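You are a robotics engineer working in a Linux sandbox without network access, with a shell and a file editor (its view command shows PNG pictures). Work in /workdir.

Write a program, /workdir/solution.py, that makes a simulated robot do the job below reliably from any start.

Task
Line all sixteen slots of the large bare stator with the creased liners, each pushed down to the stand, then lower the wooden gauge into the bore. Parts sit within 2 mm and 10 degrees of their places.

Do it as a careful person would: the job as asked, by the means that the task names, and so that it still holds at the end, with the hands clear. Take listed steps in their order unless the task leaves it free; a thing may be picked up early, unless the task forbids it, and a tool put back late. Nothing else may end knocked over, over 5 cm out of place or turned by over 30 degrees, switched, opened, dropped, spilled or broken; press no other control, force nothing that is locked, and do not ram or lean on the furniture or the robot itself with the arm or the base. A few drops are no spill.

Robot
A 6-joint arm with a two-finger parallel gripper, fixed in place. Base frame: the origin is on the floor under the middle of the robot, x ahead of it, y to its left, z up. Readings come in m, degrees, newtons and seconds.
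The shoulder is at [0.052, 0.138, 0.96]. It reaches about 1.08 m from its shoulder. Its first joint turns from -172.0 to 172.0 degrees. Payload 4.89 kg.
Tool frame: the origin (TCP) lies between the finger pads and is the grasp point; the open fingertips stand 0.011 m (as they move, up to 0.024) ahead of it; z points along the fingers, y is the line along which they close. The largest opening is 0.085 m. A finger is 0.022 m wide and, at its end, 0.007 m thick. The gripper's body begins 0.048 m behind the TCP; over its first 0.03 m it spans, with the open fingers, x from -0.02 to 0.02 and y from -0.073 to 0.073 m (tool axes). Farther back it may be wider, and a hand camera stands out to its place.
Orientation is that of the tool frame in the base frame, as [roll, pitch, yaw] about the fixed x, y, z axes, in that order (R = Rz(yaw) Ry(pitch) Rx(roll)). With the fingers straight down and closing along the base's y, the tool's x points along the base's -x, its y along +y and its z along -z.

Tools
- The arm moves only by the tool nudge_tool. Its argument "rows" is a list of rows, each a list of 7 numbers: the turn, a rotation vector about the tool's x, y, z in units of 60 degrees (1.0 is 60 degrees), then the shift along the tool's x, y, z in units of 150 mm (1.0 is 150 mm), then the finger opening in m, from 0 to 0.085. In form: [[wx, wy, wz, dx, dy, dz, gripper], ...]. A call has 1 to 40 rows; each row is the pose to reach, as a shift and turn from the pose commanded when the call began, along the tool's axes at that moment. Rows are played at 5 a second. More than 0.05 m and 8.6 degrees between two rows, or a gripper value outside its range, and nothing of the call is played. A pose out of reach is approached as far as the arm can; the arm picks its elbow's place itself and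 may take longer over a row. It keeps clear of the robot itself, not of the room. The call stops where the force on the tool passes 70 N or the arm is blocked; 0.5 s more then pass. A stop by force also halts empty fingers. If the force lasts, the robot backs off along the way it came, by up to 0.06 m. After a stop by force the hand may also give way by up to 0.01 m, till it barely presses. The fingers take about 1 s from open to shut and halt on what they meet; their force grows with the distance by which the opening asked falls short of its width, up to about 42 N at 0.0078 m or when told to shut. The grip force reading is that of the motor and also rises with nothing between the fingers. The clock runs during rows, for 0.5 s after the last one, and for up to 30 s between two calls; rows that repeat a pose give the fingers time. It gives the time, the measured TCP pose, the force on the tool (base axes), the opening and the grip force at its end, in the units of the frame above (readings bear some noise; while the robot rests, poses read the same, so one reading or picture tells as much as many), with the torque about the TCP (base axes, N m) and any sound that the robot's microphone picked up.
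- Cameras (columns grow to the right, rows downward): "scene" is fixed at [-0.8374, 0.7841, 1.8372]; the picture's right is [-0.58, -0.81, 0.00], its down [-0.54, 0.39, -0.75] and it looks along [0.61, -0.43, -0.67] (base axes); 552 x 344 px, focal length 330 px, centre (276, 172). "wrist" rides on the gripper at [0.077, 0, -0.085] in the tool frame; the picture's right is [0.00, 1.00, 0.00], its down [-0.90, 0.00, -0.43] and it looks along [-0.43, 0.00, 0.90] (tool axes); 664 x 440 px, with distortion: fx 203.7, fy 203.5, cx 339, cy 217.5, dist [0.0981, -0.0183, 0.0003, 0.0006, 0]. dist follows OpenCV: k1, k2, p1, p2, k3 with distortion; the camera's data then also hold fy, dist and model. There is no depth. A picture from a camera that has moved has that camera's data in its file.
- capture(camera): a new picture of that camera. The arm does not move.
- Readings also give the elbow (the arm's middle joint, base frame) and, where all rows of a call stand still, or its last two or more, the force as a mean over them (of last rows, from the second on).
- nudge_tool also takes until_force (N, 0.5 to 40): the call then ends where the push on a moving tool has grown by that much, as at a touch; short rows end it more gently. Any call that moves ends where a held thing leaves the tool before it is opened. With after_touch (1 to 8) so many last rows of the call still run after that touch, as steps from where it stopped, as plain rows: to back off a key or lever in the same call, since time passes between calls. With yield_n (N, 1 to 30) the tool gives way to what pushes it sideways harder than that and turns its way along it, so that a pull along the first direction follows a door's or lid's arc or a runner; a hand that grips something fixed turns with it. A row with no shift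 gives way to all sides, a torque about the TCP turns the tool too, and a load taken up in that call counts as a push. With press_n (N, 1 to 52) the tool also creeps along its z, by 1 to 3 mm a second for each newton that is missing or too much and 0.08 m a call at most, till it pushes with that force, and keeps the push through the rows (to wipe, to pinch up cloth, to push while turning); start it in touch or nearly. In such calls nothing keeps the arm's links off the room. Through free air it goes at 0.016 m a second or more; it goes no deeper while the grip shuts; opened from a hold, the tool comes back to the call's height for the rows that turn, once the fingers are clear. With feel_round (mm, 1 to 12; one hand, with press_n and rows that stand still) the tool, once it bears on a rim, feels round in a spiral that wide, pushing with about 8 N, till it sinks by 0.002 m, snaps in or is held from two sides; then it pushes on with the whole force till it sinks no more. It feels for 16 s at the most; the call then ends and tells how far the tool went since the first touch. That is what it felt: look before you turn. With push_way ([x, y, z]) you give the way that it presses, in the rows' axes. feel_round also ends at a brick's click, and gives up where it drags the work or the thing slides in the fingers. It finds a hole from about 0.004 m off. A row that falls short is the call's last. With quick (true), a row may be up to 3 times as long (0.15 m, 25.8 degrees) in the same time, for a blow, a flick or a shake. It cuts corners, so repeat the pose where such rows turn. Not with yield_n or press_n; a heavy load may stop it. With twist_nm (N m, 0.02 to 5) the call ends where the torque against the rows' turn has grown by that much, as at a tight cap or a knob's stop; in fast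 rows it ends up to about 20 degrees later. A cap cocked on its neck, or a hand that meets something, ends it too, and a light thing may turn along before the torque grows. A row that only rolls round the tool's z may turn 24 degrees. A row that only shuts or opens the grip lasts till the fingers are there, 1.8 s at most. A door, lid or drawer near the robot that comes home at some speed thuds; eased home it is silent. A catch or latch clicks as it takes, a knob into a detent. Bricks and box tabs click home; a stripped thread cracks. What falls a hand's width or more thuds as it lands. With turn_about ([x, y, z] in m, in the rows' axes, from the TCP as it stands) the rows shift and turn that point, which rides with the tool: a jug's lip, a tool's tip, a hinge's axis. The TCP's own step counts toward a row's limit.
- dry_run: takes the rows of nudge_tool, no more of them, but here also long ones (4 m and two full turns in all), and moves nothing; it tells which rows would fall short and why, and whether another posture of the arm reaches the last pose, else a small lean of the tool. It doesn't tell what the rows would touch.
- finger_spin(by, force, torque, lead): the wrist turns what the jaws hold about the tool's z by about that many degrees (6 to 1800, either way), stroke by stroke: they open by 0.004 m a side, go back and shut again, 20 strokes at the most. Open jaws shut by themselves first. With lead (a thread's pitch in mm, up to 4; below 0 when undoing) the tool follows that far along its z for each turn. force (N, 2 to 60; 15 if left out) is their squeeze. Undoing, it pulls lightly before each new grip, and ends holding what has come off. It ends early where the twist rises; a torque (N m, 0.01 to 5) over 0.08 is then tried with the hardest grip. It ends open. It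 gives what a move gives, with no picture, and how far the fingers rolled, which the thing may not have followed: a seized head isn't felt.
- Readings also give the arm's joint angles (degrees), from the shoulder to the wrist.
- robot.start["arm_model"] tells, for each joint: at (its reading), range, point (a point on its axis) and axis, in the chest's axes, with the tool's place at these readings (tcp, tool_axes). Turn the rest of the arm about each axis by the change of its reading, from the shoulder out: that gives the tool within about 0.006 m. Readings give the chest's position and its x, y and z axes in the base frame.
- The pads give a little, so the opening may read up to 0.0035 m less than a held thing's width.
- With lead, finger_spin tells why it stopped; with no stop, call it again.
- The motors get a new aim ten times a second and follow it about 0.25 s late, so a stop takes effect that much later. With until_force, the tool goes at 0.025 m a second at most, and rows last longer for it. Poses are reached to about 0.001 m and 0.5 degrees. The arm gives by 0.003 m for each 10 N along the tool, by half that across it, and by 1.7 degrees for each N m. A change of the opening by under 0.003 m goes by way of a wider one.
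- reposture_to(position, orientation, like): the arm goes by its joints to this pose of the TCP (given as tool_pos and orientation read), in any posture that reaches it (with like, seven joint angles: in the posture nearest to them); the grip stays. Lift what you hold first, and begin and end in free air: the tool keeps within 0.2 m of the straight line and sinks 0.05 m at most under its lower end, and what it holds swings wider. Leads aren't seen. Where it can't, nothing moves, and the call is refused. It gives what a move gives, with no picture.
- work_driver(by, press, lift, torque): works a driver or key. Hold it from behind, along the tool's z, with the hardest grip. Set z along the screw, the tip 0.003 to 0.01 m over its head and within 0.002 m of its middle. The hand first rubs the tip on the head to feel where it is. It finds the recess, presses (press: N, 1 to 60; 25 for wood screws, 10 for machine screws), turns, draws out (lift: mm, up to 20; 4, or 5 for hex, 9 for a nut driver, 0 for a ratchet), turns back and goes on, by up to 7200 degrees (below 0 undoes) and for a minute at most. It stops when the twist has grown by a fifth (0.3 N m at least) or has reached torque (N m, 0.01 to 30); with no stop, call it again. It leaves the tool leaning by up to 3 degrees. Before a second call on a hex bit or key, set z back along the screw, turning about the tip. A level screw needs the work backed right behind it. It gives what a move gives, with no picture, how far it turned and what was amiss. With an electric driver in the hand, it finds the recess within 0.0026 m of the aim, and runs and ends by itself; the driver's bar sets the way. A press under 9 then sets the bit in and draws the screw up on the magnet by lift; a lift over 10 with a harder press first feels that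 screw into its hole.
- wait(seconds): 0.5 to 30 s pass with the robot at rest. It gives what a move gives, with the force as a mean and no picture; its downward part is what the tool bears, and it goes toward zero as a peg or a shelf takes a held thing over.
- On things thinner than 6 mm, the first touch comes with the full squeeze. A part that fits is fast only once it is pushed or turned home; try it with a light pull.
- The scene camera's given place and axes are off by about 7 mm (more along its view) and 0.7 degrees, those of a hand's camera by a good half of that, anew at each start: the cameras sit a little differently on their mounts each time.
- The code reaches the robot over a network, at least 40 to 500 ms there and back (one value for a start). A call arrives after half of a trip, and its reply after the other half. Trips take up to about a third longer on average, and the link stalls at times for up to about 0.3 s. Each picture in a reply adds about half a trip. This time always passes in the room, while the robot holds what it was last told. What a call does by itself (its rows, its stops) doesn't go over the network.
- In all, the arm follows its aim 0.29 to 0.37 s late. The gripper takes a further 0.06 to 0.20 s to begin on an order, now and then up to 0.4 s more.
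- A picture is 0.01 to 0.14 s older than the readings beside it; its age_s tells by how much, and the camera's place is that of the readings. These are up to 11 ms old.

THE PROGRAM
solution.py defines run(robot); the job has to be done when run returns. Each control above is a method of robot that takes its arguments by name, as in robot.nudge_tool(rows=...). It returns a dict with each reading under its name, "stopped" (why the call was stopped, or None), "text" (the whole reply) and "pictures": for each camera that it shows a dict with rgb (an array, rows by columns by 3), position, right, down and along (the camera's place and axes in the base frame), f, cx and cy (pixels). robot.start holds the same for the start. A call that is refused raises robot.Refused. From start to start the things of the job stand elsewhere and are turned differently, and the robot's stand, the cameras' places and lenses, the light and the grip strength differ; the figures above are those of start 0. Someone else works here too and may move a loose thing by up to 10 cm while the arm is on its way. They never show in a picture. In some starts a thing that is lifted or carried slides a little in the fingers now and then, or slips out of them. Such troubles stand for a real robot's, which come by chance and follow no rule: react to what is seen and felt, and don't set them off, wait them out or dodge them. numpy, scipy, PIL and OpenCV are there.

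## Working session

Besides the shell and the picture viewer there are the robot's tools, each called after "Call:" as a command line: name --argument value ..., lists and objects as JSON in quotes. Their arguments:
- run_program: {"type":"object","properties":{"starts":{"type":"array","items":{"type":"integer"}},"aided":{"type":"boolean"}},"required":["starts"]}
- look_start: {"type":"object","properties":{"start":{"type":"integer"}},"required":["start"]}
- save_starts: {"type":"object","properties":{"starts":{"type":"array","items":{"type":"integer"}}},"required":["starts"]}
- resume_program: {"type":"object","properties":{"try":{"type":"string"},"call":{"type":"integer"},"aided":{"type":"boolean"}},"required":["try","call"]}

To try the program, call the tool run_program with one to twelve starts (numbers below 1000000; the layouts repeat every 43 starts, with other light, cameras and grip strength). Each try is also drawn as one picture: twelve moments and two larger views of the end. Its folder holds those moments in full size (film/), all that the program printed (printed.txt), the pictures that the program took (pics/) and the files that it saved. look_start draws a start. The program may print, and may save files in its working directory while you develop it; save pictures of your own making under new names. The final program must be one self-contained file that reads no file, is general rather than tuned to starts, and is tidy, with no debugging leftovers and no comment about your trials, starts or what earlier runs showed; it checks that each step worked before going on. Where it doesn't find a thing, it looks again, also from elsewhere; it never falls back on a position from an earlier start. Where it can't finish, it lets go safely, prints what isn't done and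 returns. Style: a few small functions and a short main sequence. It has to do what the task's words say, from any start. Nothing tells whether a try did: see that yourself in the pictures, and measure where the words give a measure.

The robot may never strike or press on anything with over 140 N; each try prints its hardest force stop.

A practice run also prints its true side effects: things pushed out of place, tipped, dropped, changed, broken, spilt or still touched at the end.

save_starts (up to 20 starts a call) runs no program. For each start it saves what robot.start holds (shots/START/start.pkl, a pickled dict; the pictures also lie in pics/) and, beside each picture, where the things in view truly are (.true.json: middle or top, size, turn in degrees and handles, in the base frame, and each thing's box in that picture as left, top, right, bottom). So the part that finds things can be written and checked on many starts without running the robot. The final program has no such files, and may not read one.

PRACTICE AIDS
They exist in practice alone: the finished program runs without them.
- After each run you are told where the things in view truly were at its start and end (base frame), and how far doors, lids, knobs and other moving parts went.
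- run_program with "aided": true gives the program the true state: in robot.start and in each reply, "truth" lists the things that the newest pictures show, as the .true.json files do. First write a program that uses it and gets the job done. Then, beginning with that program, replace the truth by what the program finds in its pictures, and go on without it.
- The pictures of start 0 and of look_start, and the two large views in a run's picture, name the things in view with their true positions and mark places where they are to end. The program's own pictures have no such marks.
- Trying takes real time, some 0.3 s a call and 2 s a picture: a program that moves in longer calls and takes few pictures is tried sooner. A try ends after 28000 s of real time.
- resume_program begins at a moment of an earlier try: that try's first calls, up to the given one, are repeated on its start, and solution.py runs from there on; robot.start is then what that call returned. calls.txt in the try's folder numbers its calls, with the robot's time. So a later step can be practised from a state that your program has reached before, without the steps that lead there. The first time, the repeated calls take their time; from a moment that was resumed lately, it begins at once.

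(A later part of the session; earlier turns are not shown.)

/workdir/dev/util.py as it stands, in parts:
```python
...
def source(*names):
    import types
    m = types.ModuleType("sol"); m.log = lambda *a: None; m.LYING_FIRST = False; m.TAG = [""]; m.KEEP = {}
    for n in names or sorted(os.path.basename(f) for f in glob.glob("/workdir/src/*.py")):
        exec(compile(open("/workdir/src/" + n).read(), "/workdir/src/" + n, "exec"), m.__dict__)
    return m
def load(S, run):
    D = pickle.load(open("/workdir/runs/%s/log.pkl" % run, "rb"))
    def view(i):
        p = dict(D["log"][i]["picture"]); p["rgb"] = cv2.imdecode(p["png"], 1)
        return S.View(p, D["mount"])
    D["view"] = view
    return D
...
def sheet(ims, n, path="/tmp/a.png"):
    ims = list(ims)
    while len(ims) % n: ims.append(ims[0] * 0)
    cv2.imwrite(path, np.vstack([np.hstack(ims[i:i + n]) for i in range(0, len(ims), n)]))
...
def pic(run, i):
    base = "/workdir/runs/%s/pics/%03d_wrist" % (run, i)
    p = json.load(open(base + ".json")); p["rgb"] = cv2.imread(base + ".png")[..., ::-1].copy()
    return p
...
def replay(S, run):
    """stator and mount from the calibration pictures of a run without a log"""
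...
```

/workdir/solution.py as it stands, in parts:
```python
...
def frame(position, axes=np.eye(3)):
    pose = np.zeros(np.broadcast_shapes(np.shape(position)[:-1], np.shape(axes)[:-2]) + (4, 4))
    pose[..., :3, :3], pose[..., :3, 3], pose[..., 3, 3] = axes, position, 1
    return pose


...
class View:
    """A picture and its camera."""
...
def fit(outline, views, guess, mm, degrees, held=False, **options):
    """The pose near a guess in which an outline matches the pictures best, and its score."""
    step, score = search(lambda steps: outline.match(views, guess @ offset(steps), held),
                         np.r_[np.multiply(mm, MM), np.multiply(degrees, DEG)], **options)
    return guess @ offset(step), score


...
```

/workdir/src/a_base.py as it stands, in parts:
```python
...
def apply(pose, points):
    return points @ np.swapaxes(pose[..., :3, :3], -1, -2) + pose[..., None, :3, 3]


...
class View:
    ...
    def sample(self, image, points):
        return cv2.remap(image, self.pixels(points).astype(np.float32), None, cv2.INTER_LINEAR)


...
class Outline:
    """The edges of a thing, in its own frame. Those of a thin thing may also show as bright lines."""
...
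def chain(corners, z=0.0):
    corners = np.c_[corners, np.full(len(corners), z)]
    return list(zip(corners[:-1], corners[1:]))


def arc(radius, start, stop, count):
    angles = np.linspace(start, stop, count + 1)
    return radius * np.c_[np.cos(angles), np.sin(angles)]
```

View /tmp/a.png

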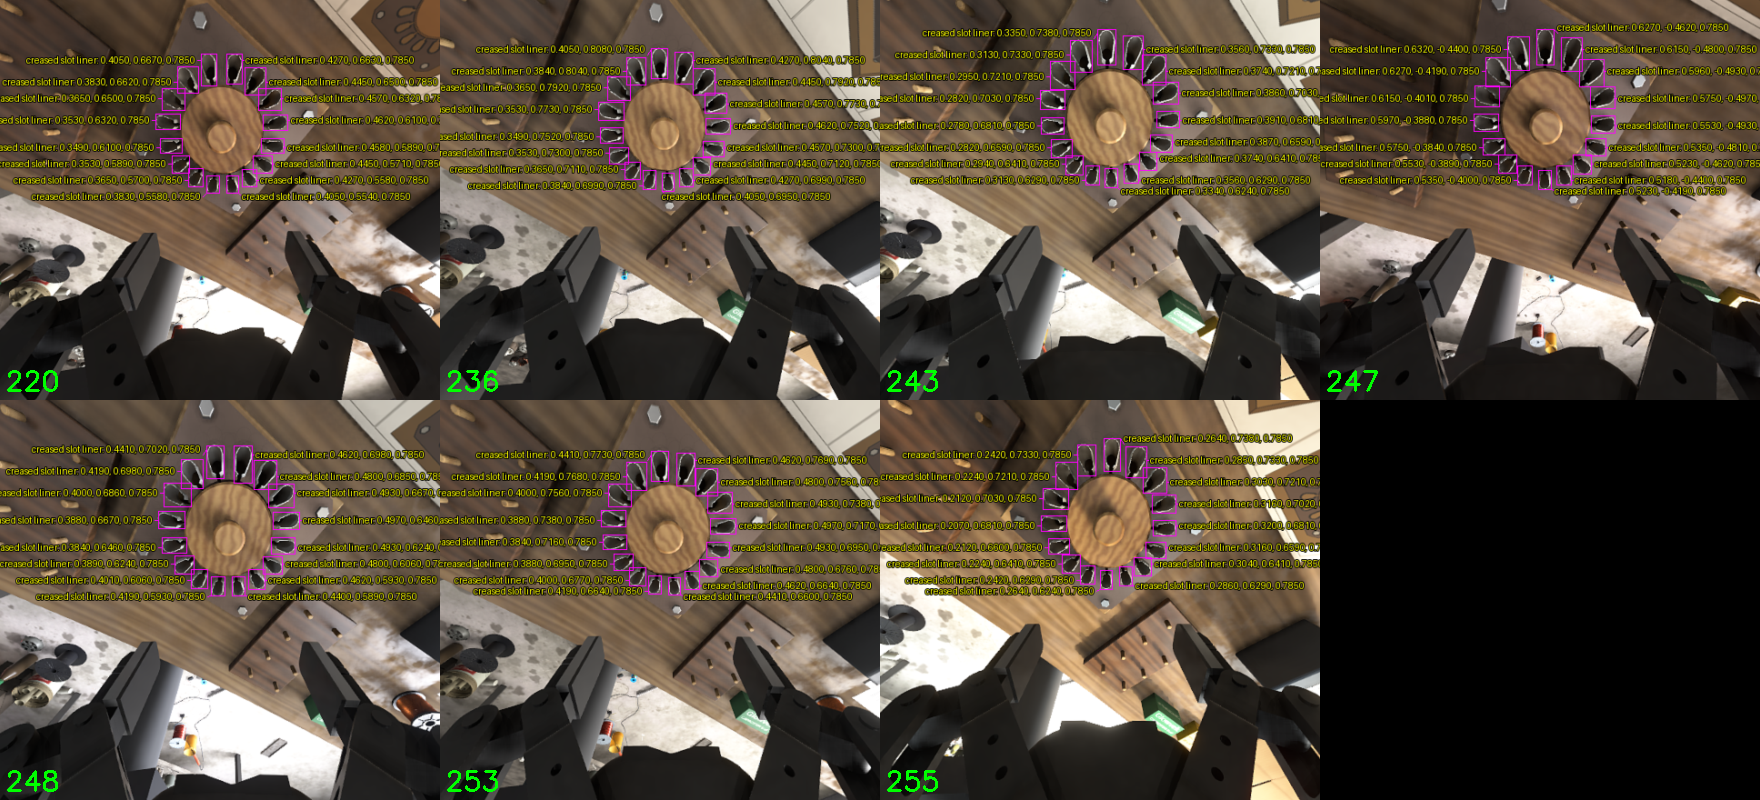

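Call:
run_program --starts '[215,216,256,316,314,266,280]'

```text
start 215: the program ran to its end; ended at 990 s after 618 calls; force stops 0; side effects: none; picture: runs/037_start215/film.png
truly, at the start (base frame, m): creased slot liner middle [0.333, 0.834, 0.765], turned 120.0 degrees; creased slot liner middle [0.332, 0.909, 0.765], turned -56.0 degrees; creased slot liner middle [0.372, 0.846, 0.765], turned 13.0 degrees; creased slot liner middle [0.217, 0.859, 0.746], turned -110.0 degrees; creased slot liner middle [0.347, 0.639, 0.765], turned 50.0 degrees; creased slot liner middle [0.298, 0.607, 0.765], turned -117.0 degrees; creased slot liner middle [0.366, 0.573, 0.765], turned 129.0 degrees; creased slot liner middle [0.407, 0.559, 0.765], turned -43.0 degrees; creased slot liner middle [0.242, 0.607, 0.765], turned 109.0 degrees; creased slot liner middle [0.599, 0.524, 0.765], turned 39.0 degrees; creased slot liner middle [0.429, 0.511, 0.779], turned -177.0 degrees; creased slot liner middle [0.458, 0.58, 0.758], turned -140.0 degrees; creased slot liner middle [0.536, 0.448, 0.765], turned 145.0 degrees; creased slot liner middle [0.48, 0.365, 0.765], turned -82.0 degrees; creased slot liner middle [0.705, 0.606, 0.765], turned 173.0 degrees; creased slot liner middle [0.357, 0.488, 0.765], turned -107.0 degrees
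truly, at the end (base frame, m): creased slot liner middle [0.419, 0.768, 0.785], turned 112.0 degrees; creased slot liner middle [0.462, 0.768, 0.785], turned 68.0 degrees; creased slot liner middle [0.441, 0.773, 0.785], turned 91.0 degrees; creased slot liner middle [0.389, 0.695, 0.785], turned -157.0 degrees; creased slot liner middle [0.401, 0.756, 0.785], turned 135.0 degrees; creased slot liner middle [0.384, 0.716, 0.785], turned 180.0 degrees; creased slot liner middle [0.493, 0.695, 0.785], turned -22.0 degrees; creased slot liner middle [0.497, 0.716, 0.785], turned 0.0 degrees; creased slot liner middle [0.388, 0.738, 0.785], turned 157.0 degrees; creased slot liner middle [0.48, 0.756, 0.785], turned 45.0 degrees; creased slot liner middle [0.441, 0.66, 0.785], turned -90.0 degrees; creased slot liner middle [0.401, 0.676, 0.785], turned -135.0 degrees; creased slot liner middle [0.48, 0.676, 0.785], turned -45.0 degrees; creased slot liner middle [0.462, 0.664, 0.785], turned -68.0 degrees; creased slot liner middle [0.493, 0.738, 0.785], turned 23.0 degrees; creased slot liner middle [0.419, 0.664, 0.785], turned -113.0 degrees
All sixteen slots are lined and the gauge is in the bore.

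start 216: the program ran to its end; ended at 1365 s after 755 calls; force stops 0; side effects: none; picture: runs/037_start216/film.png
truly, at the start (base frame, m): creased slot liner middle [0.245, 0.856, 0.779], turned -146.0 degrees; creased slot liner middle [0.338, 0.583, 0.765], turned -96.0 degrees; creased slot liner middle [0.175, 0.754, 0.765], turned 171.0 degrees; creased slot liner middle [0.358, 0.829, 0.765], turned -100.0 degrees; creased slot liner middle [0.318, 0.727, 0.765], turned -151.0 degrees; creased slot liner middle [0.382, 0.934, 0.765], turned 87.0 degrees; creased slot liner middle [0.226, 0.74, 0.779], turned 65.0 degrees; creased slot liner middle [0.202, 0.702, 0.765], turned 120.0 degrees; creased slot liner middle [0.533, 0.462, 0.765], turned 75.0 degrees; creased slot liner middle [0.525, 0.525, 0.779], turned 136.0 degrees; creased slot liner middle [0.603, 0.657, 0.746], turned 148.0 degrees; creased slot liner middle [0.642, 0.48, 0.765], turned 165.0 degrees; creased slot liner middle [0.742, 0.627, 0.765], turned 5.0 degrees; creased slot liner middle [0.587, 0.479, 0.765], turned -35.0 degrees; creased slot liner middle [0.422, 0.554, 0.765], turned -69.0 degrees; creased slot liner middle [0.489, 0.433, 0.765], turned 90.0 degrees
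truly, at the end (base frame, m): creased slot liner middle [0.436, 0.792, 0.785], turned 135.0 degrees; creased slot liner middle [0.436, 0.712, 0.785], turned -135.0 degrees; creased slot liner middle [0.419, 0.752, 0.785], turned 180.0 degrees; creased slot liner middle [0.454, 0.804, 0.785], turned 112.0 degrees; creased slot liner middle [0.424, 0.773, 0.785], turned 156.0 degrees; creased slot liner middle [0.476, 0.808, 0.785], turned 92.0 degrees; creased slot liner middle [0.424, 0.73, 0.785], turned -157.0 degrees; creased slot liner middle [0.528, 0.73, 0.785], turned -22.0 degrees; creased slot liner middle [0.454, 0.699, 0.785], turned -113.0 degrees; creased slot liner middle [0.498, 0.7, 0.785], turned -67.0 degrees; creased slot liner middle [0.497, 0.804, 0.785], turned 67.0 degrees; creased slot liner middle [0.532, 0.752, 0.785], turned 0.0 degrees; creased slot liner middle [0.528, 0.773, 0.785], turned 22.0 degrees; creased slot liner middle [0.516, 0.712, 0.785], turned -46.0 degrees; creased slot liner middle [0.476, 0.695, 0.785], turned -90.0 degrees; creased slot liner middle [0.516, 0.792, 0.785], turned 45.0 degrees
Looking again: a liner had to be pushed into the open.
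All sixteen slots are lined and the gauge is in the bore.

start 256: the program ran to its end; ended at 997 s after 578 calls; force stops 0; side effects: none; picture: runs/037_start256/film.png
truly, at the start (base frame, m): creased slot liner middle [0.277, 0.932, 0.765], turned 108.0 degrees; creased slot liner middle [0.137, 0.846, 0.765], turned 153.0 degrees; creased slot liner middle [0.333, 0.879, 0.765], turned -180.0 degrees; creased slot liner middle [0.285, 0.689, 0.765], turned 95.0 degrees; creased slot liner middle [0.12, 0.708, 0.765], turned 86.0 degrees; creased slot liner middle [0.382, 0.592, 0.765], turned -117.0 degrees; creased slot liner middle [0.369, 0.629, 0.765], turned -53.0 degrees; creased slot liner middle [0.353, 0.93, 0.765], turned -176.0 degrees; creased slot liner middle [0.356, 0.464, 0.765], turned 69.0 degrees; creased slot liner middle [0.311, 0.637, 0.765], turned 40.0 degrees; creased slot liner middle [0.196, 0.642, 0.765], turned -147.0 degrees; creased slot liner middle [0.344, 0.498, 0.746], turned -64.0 degrees; creased slot liner middle [0.309, 0.541, 0.765], turned -38.0 degrees; creased slot liner middle [0.505, 0.684, 0.765], turned -40.0 degrees; creased slot liner middle [0.589, 0.562, 0.765], turned -8.0 degrees; creased slot liner middle [0.25, 0.614, 0.765], turned 45.0 degrees
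truly, at the end (base frame, m): creased slot liner middle [0.383, 0.804, 0.785], turned 112.0 degrees; creased slot liner middle [0.365, 0.791, 0.785], turned 135.0 degrees; creased slot liner middle [0.427, 0.804, 0.785], turned 68.0 degrees; creased slot liner middle [0.353, 0.773, 0.785], turned 157.0 degrees; creased slot liner middle [0.349, 0.752, 0.785], turned -179.0 degrees; creased slot liner middle [0.445, 0.712, 0.785], turned -45.0 degrees; creased slot liner middle [0.462, 0.752, 0.785], turned 2.0 degrees; creased slot liner middle [0.405, 0.808, 0.785], turned 90.0 degrees; creased slot liner middle [0.427, 0.699, 0.785], turned -68.0 degrees; creased slot liner middle [0.458, 0.73, 0.785], turned -23.0 degrees; creased slot liner middle [0.353, 0.73, 0.785], turned -157.0 degrees; creased slot liner middle [0.405, 0.695, 0.785], turned -90.0 degrees; creased slot liner middle [0.384, 0.699, 0.785], turned -112.0 degrees; creased slot liner middle [0.457, 0.773, 0.785], turned 21.0 degrees; creased slot liner middle [0.445, 0.791, 0.785], turned 45.0 degrees; creased slot liner middle [0.365, 0.712, 0.785], turned -137.0 degrees
All sixteen slots are lined and the gauge is in the bore.

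start 316: the program ran to its end; ended at 929 s after 578 calls; force stops 0; side effects: none; picture: runs/037_start316/film.png
truly, at the start (base frame, m): creased slot liner middle [0.174, 0.919, 0.765], turned -38.0 degrees; creased slot liner middle [0.158, 0.768, 0.779], turned -104.0 degrees; creased slot liner middle [0.238, 0.689, 0.765], turned -43.0 degrees; creased slot liner middle [0.214, 0.802, 0.765], turned -122.0 degrees; creased slot liner middle [0.148, 0.936, 0.765], turned -134.0 degrees; creased slot liner middle [0.035, 0.777, 0.779], turned -77.0 degrees; creased slot liner middle [0.18, 0.639, 0.765], turned 31.0 degrees; creased slot liner middle [0.146, 0.72, 0.765], turned -161.0 degrees; creased slot liner middle [0.185, 0.74, 0.765], turned 151.0 degrees; creased slot liner middle [0.381, 0.579, 0.765], turned -152.0 degrees; creased slot liner middle [0.621, 0.684, 0.765], turned -104.0 degrees; creased slot liner middle [0.464, 0.639, 0.765], turned -166.0 degrees; creased slot liner middle [0.253, 0.594, 0.765], turned -135.0 degrees; creased slot liner middle [0.223, 0.559, 0.765], turned -29.0 degrees; creased slot liner middle [0.27, 0.532, 0.765], turned 19.0 degrees; creased slot liner middle [0.176, 0.698, 0.765], turned 133.0 degrees
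truly, at the end (base frame, m): creased slot liner middle [0.334, 0.808, 0.785], turned 91.0 degrees; creased slot liner middle [0.278, 0.752, 0.785], turned -180.0 degrees; creased slot liner middle [0.387, 0.773, 0.785], turned 22.0 degrees; creased slot liner middle [0.295, 0.792, 0.785], turned 136.0 degrees; creased slot liner middle [0.313, 0.804, 0.785], turned 112.0 degrees; creased slot liner middle [0.356, 0.804, 0.785], turned 68.0 degrees; creased slot liner middle [0.313, 0.7, 0.785], turned -113.0 degrees; creased slot liner middle [0.282, 0.73, 0.785], turned -156.0 degrees; creased slot liner middle [0.282, 0.773, 0.785], turned 158.0 degrees; creased slot liner middle [0.391, 0.752, 0.785], turned 1.0 degrees; creased slot liner middle [0.375, 0.792, 0.785], turned 46.0 degrees; creased slot liner middle [0.387, 0.73, 0.785], turned -22.0 degrees; creased slot liner middle [0.356, 0.699, 0.785], turned -67.0 degrees; creased slot liner middle [0.374, 0.712, 0.785], turned -45.0 degrees; creased slot liner middle [0.335, 0.695, 0.785], turned -90.0 degrees; creased slot liner middle [0.295, 0.711, 0.785], turned -135.0 degrees
All sixteen slots are lined and the gauge is in the bore.

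start 314: the program ran to its end; ended at 1152 s after 557 calls; force stops 0; side effects: none; picture: runs/037_start314/film.png
truly, at the start (base frame, m): creased slot liner middle [0.599, 0.44, 0.765], turned -90.0 degrees; creased slot liner middle [0.691, 0.233, 0.765], turned -56.0 degrees; creased slot liner middle [0.634, 0.256, 0.765], turned -157.0 degrees; creased slot liner middle [0.647, 0.169, 0.765], turned -154.0 degrees; creased slot liner middle [0.788, 0.317, 0.765], turned 11.0 degrees; creased slot liner middle [0.583, 0.147, 0.765], turned 19.0 degrees; creased slot liner middle [0.602, 0.211, 0.765], turned 163.0 degrees; creased slot liner middle [0.707, -0.109, 0.765], turned 133.0 degrees; creased slot liner middle [0.624, 0.291, 0.765], turned 54.0 degrees; creased slot liner middle [0.971, -0.052, 0.765], turned -110.0 degrees; creased slot liner middle [0.588, -0.028, 0.765], turned 89.0 degrees; creased slot liner middle [0.629, -0.059, 0.765], turned -24.0 degrees; creased slot liner middle [0.696, 0.157, 0.765], turned 171.0 degrees; creased slot liner middle [0.656, 0.046, 0.779], turned -138.0 degrees; creased slot liner middle [0.705, -0.053, 0.765], turned 81.0 degrees; wooden bore gauge middle [0.889, 0.004, 0.777], turned -58.0 degrees
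truly, at the end (base frame, m): creased slot liner middle [0.84, 0.247, 0.785], turned 66.0 degrees; creased slot liner middle [0.766, 0.173, 0.785], turned -157.0 degrees; creased slot liner middle [0.87, 0.217, 0.785], turned 23.0 degrees; creased slot liner middle [0.796, 0.247, 0.785], turned 112.0 degrees; creased slot liner middle [0.818, 0.138, 0.785], turned -89.0 degrees; creased slot liner middle [0.858, 0.235, 0.785], turned 45.0 degrees; creased slot liner middle [0.762, 0.195, 0.785], turned -180.0 degrees; creased slot liner middle [0.778, 0.235, 0.785], turned 135.0 degrees; creased slot liner middle [0.875, 0.195, 0.785], turned 0.0 degrees; creased slot liner middle [0.818, 0.251, 0.785], turned 90.0 degrees; creased slot liner middle [0.87, 0.173, 0.785], turned -22.0 degrees; creased slot liner middle [0.766, 0.217, 0.785], turned 157.0 degrees; creased slot liner middle [0.778, 0.155, 0.785], turned -135.0 degrees; creased slot liner middle [0.858, 0.155, 0.785], turned -45.0 degrees; creased slot liner middle [0.797, 0.143, 0.785], turned -111.0 degrees; creased slot liner middle [0.84, 0.143, 0.785], turned -68.0 degrees
All sixteen slots are lined and the gauge is in the bore.

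start 266: the program ran to its end; ended at 1094 s after 651 calls; force stops 0; side effects: none; picture: runs/037_start266/film.png
truly, at the start (base frame, m): creased slot liner middle [0.341, 0.866, 0.765], turned -148.0 degrees; creased slot liner middle [0.287, 0.59, 0.765], turned -149.0 degrees; creased slot liner middle [0.109, 0.634, 0.765], turned -29.0 degrees; creased slot liner middle [0.212, 0.791, 0.779], turned -137.0 degrees; creased slot liner middle [0.222, 0.923, 0.765], turned 105.0 degrees; creased slot liner middle [0.074, 0.712, 0.765], turned -155.0 degrees; creased slot liner middle [0.151, 0.681, 0.765], turned 61.0 degrees; creased slot liner middle [0.276, 0.526, 0.765], turned 21.0 degrees; creased slot liner middle [0.337, 0.427, 0.75], turned -36.0 degrees; creased slot liner middle [0.524, 0.462, 0.765], turned -128.0 degrees; creased slot liner middle [0.322, 0.461, 0.765], turned -156.0 degrees; creased slot liner middle [0.576, 0.49, 0.765], turned 144.0 degrees; creased slot liner middle [0.165, 0.62, 0.765], turned -42.0 degrees; creased slot liner middle [0.247, 0.673, 0.765], turned 41.0 degrees; creased slot liner middle [0.366, 0.56, 0.746], turned -138.0 degrees; creased slot liner middle [0.565, 0.532, 0.765], turned -20.0 degrees
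truly, at the end (base frame, m): creased slot liner middle [0.37, 0.773, 0.785], turned 91.0 degrees; creased slot liner middle [0.33, 0.676, 0.785], turned -136.0 degrees; creased slot liner middle [0.318, 0.738, 0.785], turned 158.0 degrees; creased slot liner middle [0.33, 0.756, 0.785], turned 137.0 degrees; creased slot liner middle [0.348, 0.769, 0.785], turned 113.0 degrees; creased slot liner middle [0.391, 0.768, 0.785], turned 66.0 degrees; creased slot liner middle [0.318, 0.695, 0.785], turned -159.0 degrees; creased slot liner middle [0.41, 0.676, 0.785], turned -46.0 degrees; creased slot liner middle [0.348, 0.664, 0.785], turned -113.0 degrees; creased slot liner middle [0.426, 0.717, 0.785], turned 0.0 degrees; creased slot liner middle [0.392, 0.664, 0.785], turned -67.0 degrees; creased slot liner middle [0.41, 0.756, 0.785], turned 46.0 degrees; creased slot liner middle [0.422, 0.695, 0.785], turned -22.0 degrees; creased slot liner middle [0.314, 0.716, 0.785], turned 179.0 degrees; creased slot liner middle [0.37, 0.66, 0.785], turned -89.0 degrees; creased slot liner middle [0.422, 0.738, 0.785], turned 24.0 degrees
All sixteen slots are lined and the gauge is in the bore.

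start 280: the program ran to its end; ended at 1263 s after 645 calls; force stops 0; side effects: none; picture: runs/037_start280/film.png
truly, at the start (base frame, m): creased slot liner middle [0.261, 0.727, 0.765], turned -108.0 degrees; creased slot liner middle [0.184, 0.608, 0.765], turned -177.0 degrees; creased slot liner middle [0.079, 0.712, 0.765], turned 121.0 degrees; creased slot liner middle [0.28, 0.805, 0.765], turned 42.0 degrees; creased slot liner middle [0.25, 0.818, 0.746], turned 132.0 degrees; creased slot liner middle [0.322, 0.514, 0.765], turned 158.0 degrees; creased slot liner middle [0.25, 0.57, 0.765], turned -88.0 degrees; creased slot liner middle [0.325, 0.774, 0.765], turned 111.0 degrees; creased slot liner middle [0.322, 0.461, 0.765], turned 35.0 degrees; creased slot liner middle [0.289, 0.406, 0.765], turned 119.0 degrees; creased slot liner middle [0.501, 0.394, 0.765], turned 42.0 degrees; creased slot liner middle [0.445, 0.734, 0.765], turned -56.0 degrees; creased slot liner middle [0.178, 0.538, 0.765], turned -78.0 degrees; creased slot liner middle [0.469, 0.55, 0.765], turned 152.0 degrees; creased slot liner middle [0.449, 0.353, 0.746], turned -132.0 degrees; creased slot liner middle [0.253, 0.487, 0.765], turned -168.0 degrees
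truly, at the end (base frame, m): creased slot liner middle [0.33, 0.686, 0.785], turned 135.0 degrees; creased slot liner middle [0.318, 0.667, 0.785], turned 156.0 degrees; creased slot liner middle [0.392, 0.698, 0.785], turned 68.0 degrees; creased slot liner middle [0.37, 0.702, 0.785], turned 90.0 degrees; creased slot liner middle [0.392, 0.594, 0.785], turned -66.0 degrees; creased slot liner middle [0.422, 0.624, 0.785], turned -23.0 degrees; creased slot liner middle [0.313, 0.645, 0.785], turned -180.0 degrees; creased slot liner middle [0.348, 0.698, 0.785], turned 113.0 degrees; creased slot liner middle [0.41, 0.606, 0.785], turned -46.0 degrees; creased slot liner middle [0.348, 0.593, 0.785], turned -113.0 degrees; creased slot liner middle [0.426, 0.646, 0.785], turned 2.0 degrees; creased slot liner middle [0.41, 0.685, 0.785], turned 45.0 degrees; creased slot liner middle [0.318, 0.624, 0.785], turned -158.0 degrees; creased slot liner middle [0.422, 0.667, 0.785], turned 24.0 degrees; creased slot liner middle [0.37, 0.589, 0.785], turned -90.0 degrees; creased slot liner middle [0.33, 0.606, 0.785], turned -134.0 degrees
All sixteen slots are lined and the gauge is in the bore.
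```

```bash
cd /workdir; cmp solution.py runs/037_start215/solution.py && cmp solution.py runs/036_start248/solution.py && echo "solution.py is the tested file"; grep -nE "(^|[^.A-Za-z_])(log|open)\(|TAG|KEEP|truth|pickle|imwrite" solution.py; grep -n "print(" solution.py; python3 - <<'E'
import cv2, numpy as np, glob
ims=[]
for d in sorted(glob.glob('runs/037_*')):
    im=cv2.imread(d+'/film.png')[600:,640:][:, 100:540].copy(); cv2.putText(im,d[-3:],(5,390),0,0.9,(0,255,0),2); ims.append(im)
while len(ims)%4: ims.append(ims[0]*0)
cv2.imwrite('/tmp/a.png',np.vstack([np.hstack(ims[i:i+4]) for i in range(0,len(ims),4)]))
E
cd dev; cat > r8.py <<'E'
from util import *
S=source()
for d in sorted(glob.glob('/workdir/runs/%s_*'%sys.argv[1])):
    run=d.split('/')[-1]; st,mount,ids=replay(S,run); V=[S.View(pic(run,i),mount) for i in ids[-4:]]
    seat=S.frame(st[:3,3]+(S.GAUGE_HEIGHT-S.STACK_HEIGHT)*S.UP); g,s=S.fit(S.GAUGE,V,seat,[3,3,5],[3,3,0])
    print(run,'gauge minus seat, mm',(g-seat)[:3,3]*1000,'tilt %.1f score %.2f'%(np.degrees(np.arccos(g[2,2])),s),flush=True)
E
timeout 400 python3 r8.py 036 > /tmp/o1 2>&1 & timeout 400 python3 r8.py 037 > /tmp/o2 2>&1; wait; cat /tmp/o1 /tmp/o2
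```

```text
solution.py is the tested file
1389:            print(f"Looking again: {trouble}.")
1401:        print("All sixteen slots are lined and the gauge is in the bore.")
1403:        print(f"Not done: {undone} ({trouble}).")
036_start220 gauge minus seat, mm [ 0.77 -0.53 -1.04] tilt 1.2 score 0.64
036_start236 gauge minus seat, mm [ 0.87 -0.69 -1.62] tilt 1.7 score 0.63
036_start243 gauge minus seat, mm [ 1.11 -1.69 -1.31] tilt 1.1 score 0.64
036_start247 gauge minus seat, mm [-2.12 -1.52 -1.21] tilt 1.7 score 0.65
036_start248 gauge minus seat, mm [ 0.77 -2.12 -0.99] tilt 1.5 score 0.63
036_start253 gauge minus seat, mm [ 0.79 -0.2  -1.42] tilt 1.6 score 0.62
036_start255 gauge minus seat, mm [ 1.05 -0.99 -1.69] tilt 0.9 score 0.64
037_start215 gauge minus seat, mm [ 0.28 -1.6  -1.53] tilt 1.6 score 0.61
037_start216 gauge minus seat, mm [ 1.14 -1.61 -2.24] tilt 1.2 score 0.62
037_start256 gauge minus seat, mm [-0.68 -0.84 -1.81] tilt 1.3 score 0.68
037_start266 gauge minus seat, mm [-0.13 -0.34 -2.29] tilt 0.9 score 0.65
037_start280 gauge minus seat, mm [ 2.47 -1.44 -0.56] tilt 1.7 score 0.59
037_start314 gauge minus seat, mm [-0.51 -1.43 -2.19] tilt 0.9 score 0.62
037_start316 gauge minus seat, mm [ 0.57 -1.63 -2.12] tilt 1.3 score 0.65
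```

View /tmp/a.png

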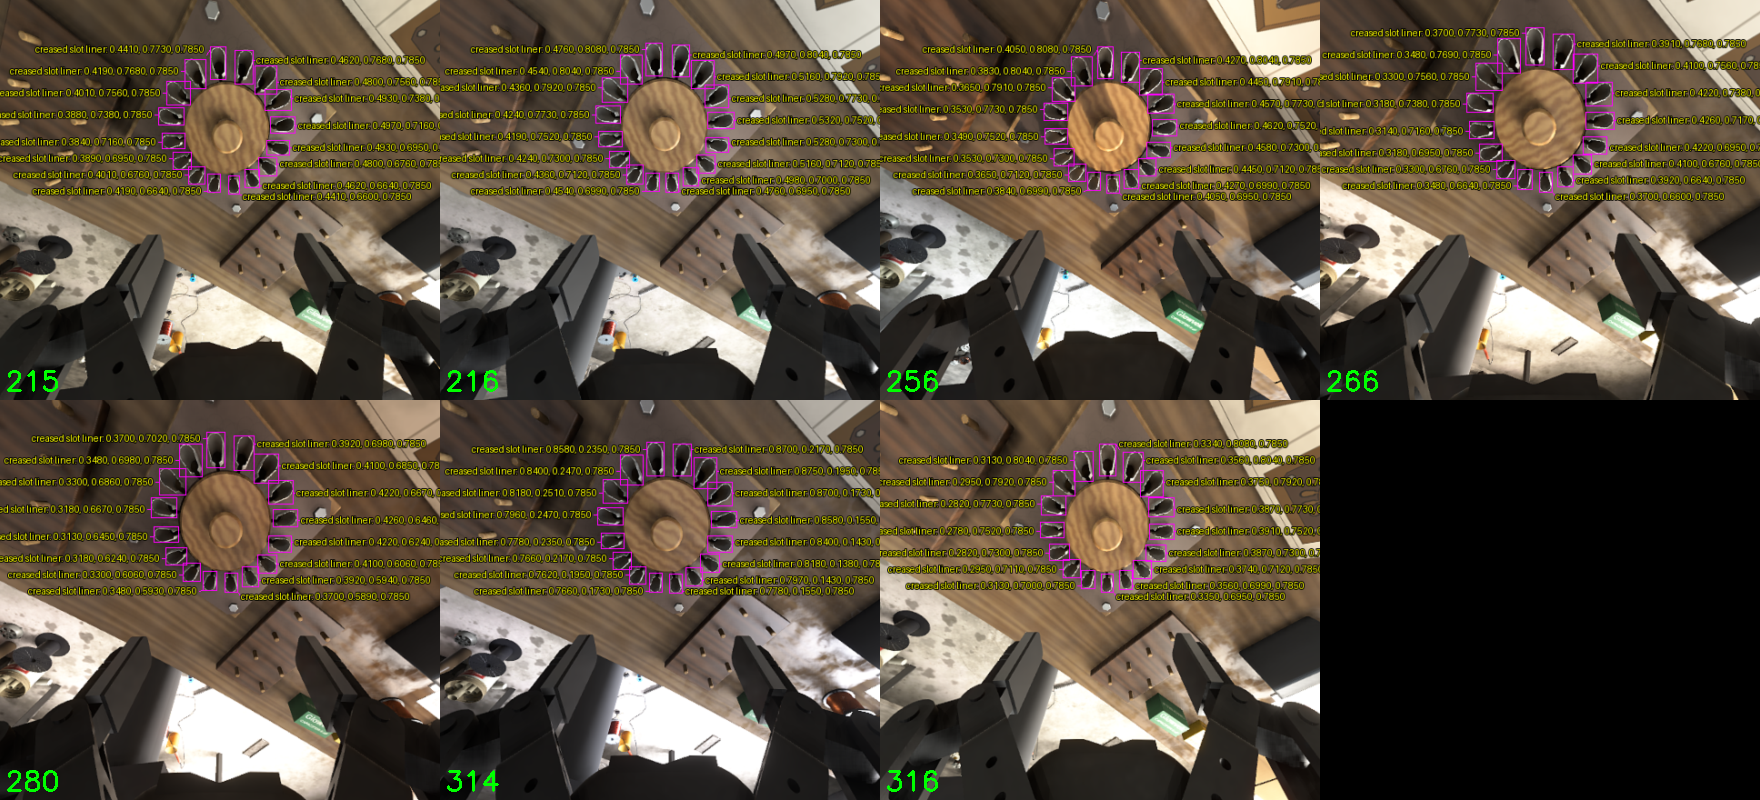

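```bash
cd /workdir/dev; python3 - <<'E'
import json,glob
for f in glob.glob('/workdir/shots/*/pics/*.true.json'):
    d=json.load(open(f)); d=d if isinstance(d,list) else d.get('things',d)
    g=[t for t in d if 'gauge' in t['name']]
    if g: print(g[0]); break
E
cat > r9.py <<'E'
from util import *
S=source()
BODY=S.Outline(S.chain(S.arc(0.0435,0,2*np.pi,48),-0.032),0.01)
for d in sorted(glob.glob('/workdir/runs/%s_*'%sys.argv[1])):
    run=d.split('/')[-1]; st,mount,ids=replay(S,run); V=[S.View(pic(run,i),mount) for i in ids[-4:]]
    seat=S.frame(st[:3,3]+(S.GAUGE_HEIGHT-S.STACK_HEIGHT)*S.UP)
    g,s=S.fit(S.GAUGE,V,seat,[3,3,3],[0,0,0]); b,t=S.fit(BODY,V,seat,[3,3,3],[0,0,0])
    print(run,'upright',(g-seat)[:3,3]*1000,'%.2f'%s,' body rim',(b-seat)[:3,3]*1000,'off %.1f'%(1000*np.linalg.norm((b-seat)[:2,3])),'%.2f'%t,flush=True)
run='037_start280'; st,mount,ids=replay(S,run); ims=[]
ax=np.arange(-0.07,0.07,0.0003); P=S.apply(st,np.dstack([*np.meshgrid(ax,ax),np.full((len(ax),)*2,0.001)]))
for i in ids[-4:]:
    v=S.View(pic(run,i),mount); im=v.sample(v.rgb,P)[...,::-1].copy(); c=int(round(0.07/0.0003*16))
    cv2.circle(im,(c,c),int(0.044/0.0003*16),(0,255,0),1,cv2.LINE_AA,4); ims.append(im)
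sheet(ims,4,'/tmp/b%s.png'%sys.argv[1])
E
timeout 300 python3 r9.py 036 > /tmp/o1 2>&1 & timeout 300 python3 r9.py 037 > /tmp/o2 2>&1; wait; cat /tmp/o1 /tmp/o2
```

```text
{'name': 'wooden bore gauge', 'centre': [0.535, 0.637, 0.777], 'size': [0.087, 0.087, 0.074], 'yaw': 47.0, 'tilt': 0, 'foot_top_z': [0.74, 0.814], 'box': [386, 368, 422, 403]}
036_start220 upright [ 0.61 -0.29 -0.81] 0.64  body rim [0.26 0.18 0.11] off 0.3 0.70
036_start236 upright [ 0.72 -0.34 -1.96] 0.62  body rim [ 0.08  0.44 -0.5 ] off 0.4 0.69
036_start243 upright [ 0.96 -1.44 -1.44] 0.63  body rim [ 0.57 -0.86 -0.53] off 1.0 0.68
036_start247 upright [-1.72 -1.53 -2.55] 0.63  body rim [-0.91 -0.8  -0.68] off 1.2 0.70
036_start248 upright [ 0.5  -1.77 -1.58] 0.62  body rim [-0.   -1.12 -0.29] off 1.1 0.69
036_start253 upright [ 0.46  0.49 -1.68] 0.61  body rim [ 0.08  0.88 -0.83] off 0.9 0.69
036_start255 upright [ 0.81 -0.91 -1.95] 0.64  body rim [ 0.34 -0.36 -0.08] off 0.5 0.73
037_start215 upright [ 0.13 -1.3  -1.79] 0.60  body rim [-0.58 -0.58 -0.68] off 0.8 0.67
037_start216 upright [ 0.76 -1.4  -2.15] 0.61  body rim [ 0.28 -0.77 -0.68] off 0.8 0.68
037_start256 upright [-0.72 -0.58 -1.55] 0.67  body rim [-0.94  0.27 -1.02] off 1.0 0.74
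037_start266 upright [-0.02 -0.2  -0.43] 0.64  body rim [ 0.1  -0.18  0.42] off 0.2 0.70
037_start280 upright [ 1.4  -1.    0.78] 0.57  body rim [ 1.23 -0.79 -0.02] off 1.5 0.66
037_start314 upright [-0.33 -1.07 -2.08] 0.62  body rim [ 0.25 -0.06  0.63] off 0.3 0.67
037_start316 upright [ 0.38 -1.28 -2.35] 0.63  body rim [ 0.02 -0.61 -0.93] off 0.6 0.71
```

View /tmp/b037.png

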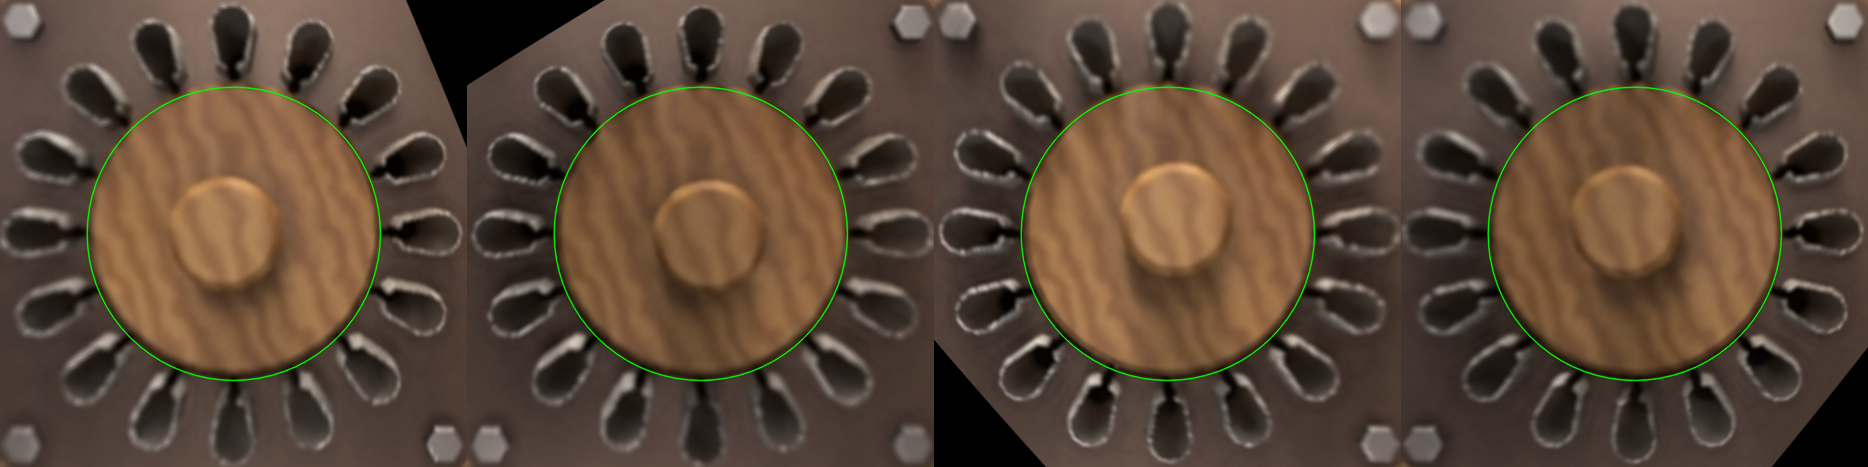

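```bash
cd /workdir && ls -l --time-style=full-iso solution.py && wc -l solution.py && md5sum solution.py && python3 -c "import ast;ast.parse(open('solution.py').read());print('parses')" && grep -nE "open\(|np\.load|pickle|imwrite|imread|truth|\.save\(" solution.py; ls; ls -dt */ | head -5
```

```text
-rw-r--r-- 1 agent agent 69045 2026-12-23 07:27:47.044973273 +0000 solution.py
1405 solution.py
7ca2073691e140f3e337657bb6ad8916  solution.py
parses
dev
pics
runs
shots
solution.py
src
start0
dev/
runs/
src/
shots/
pics/
```

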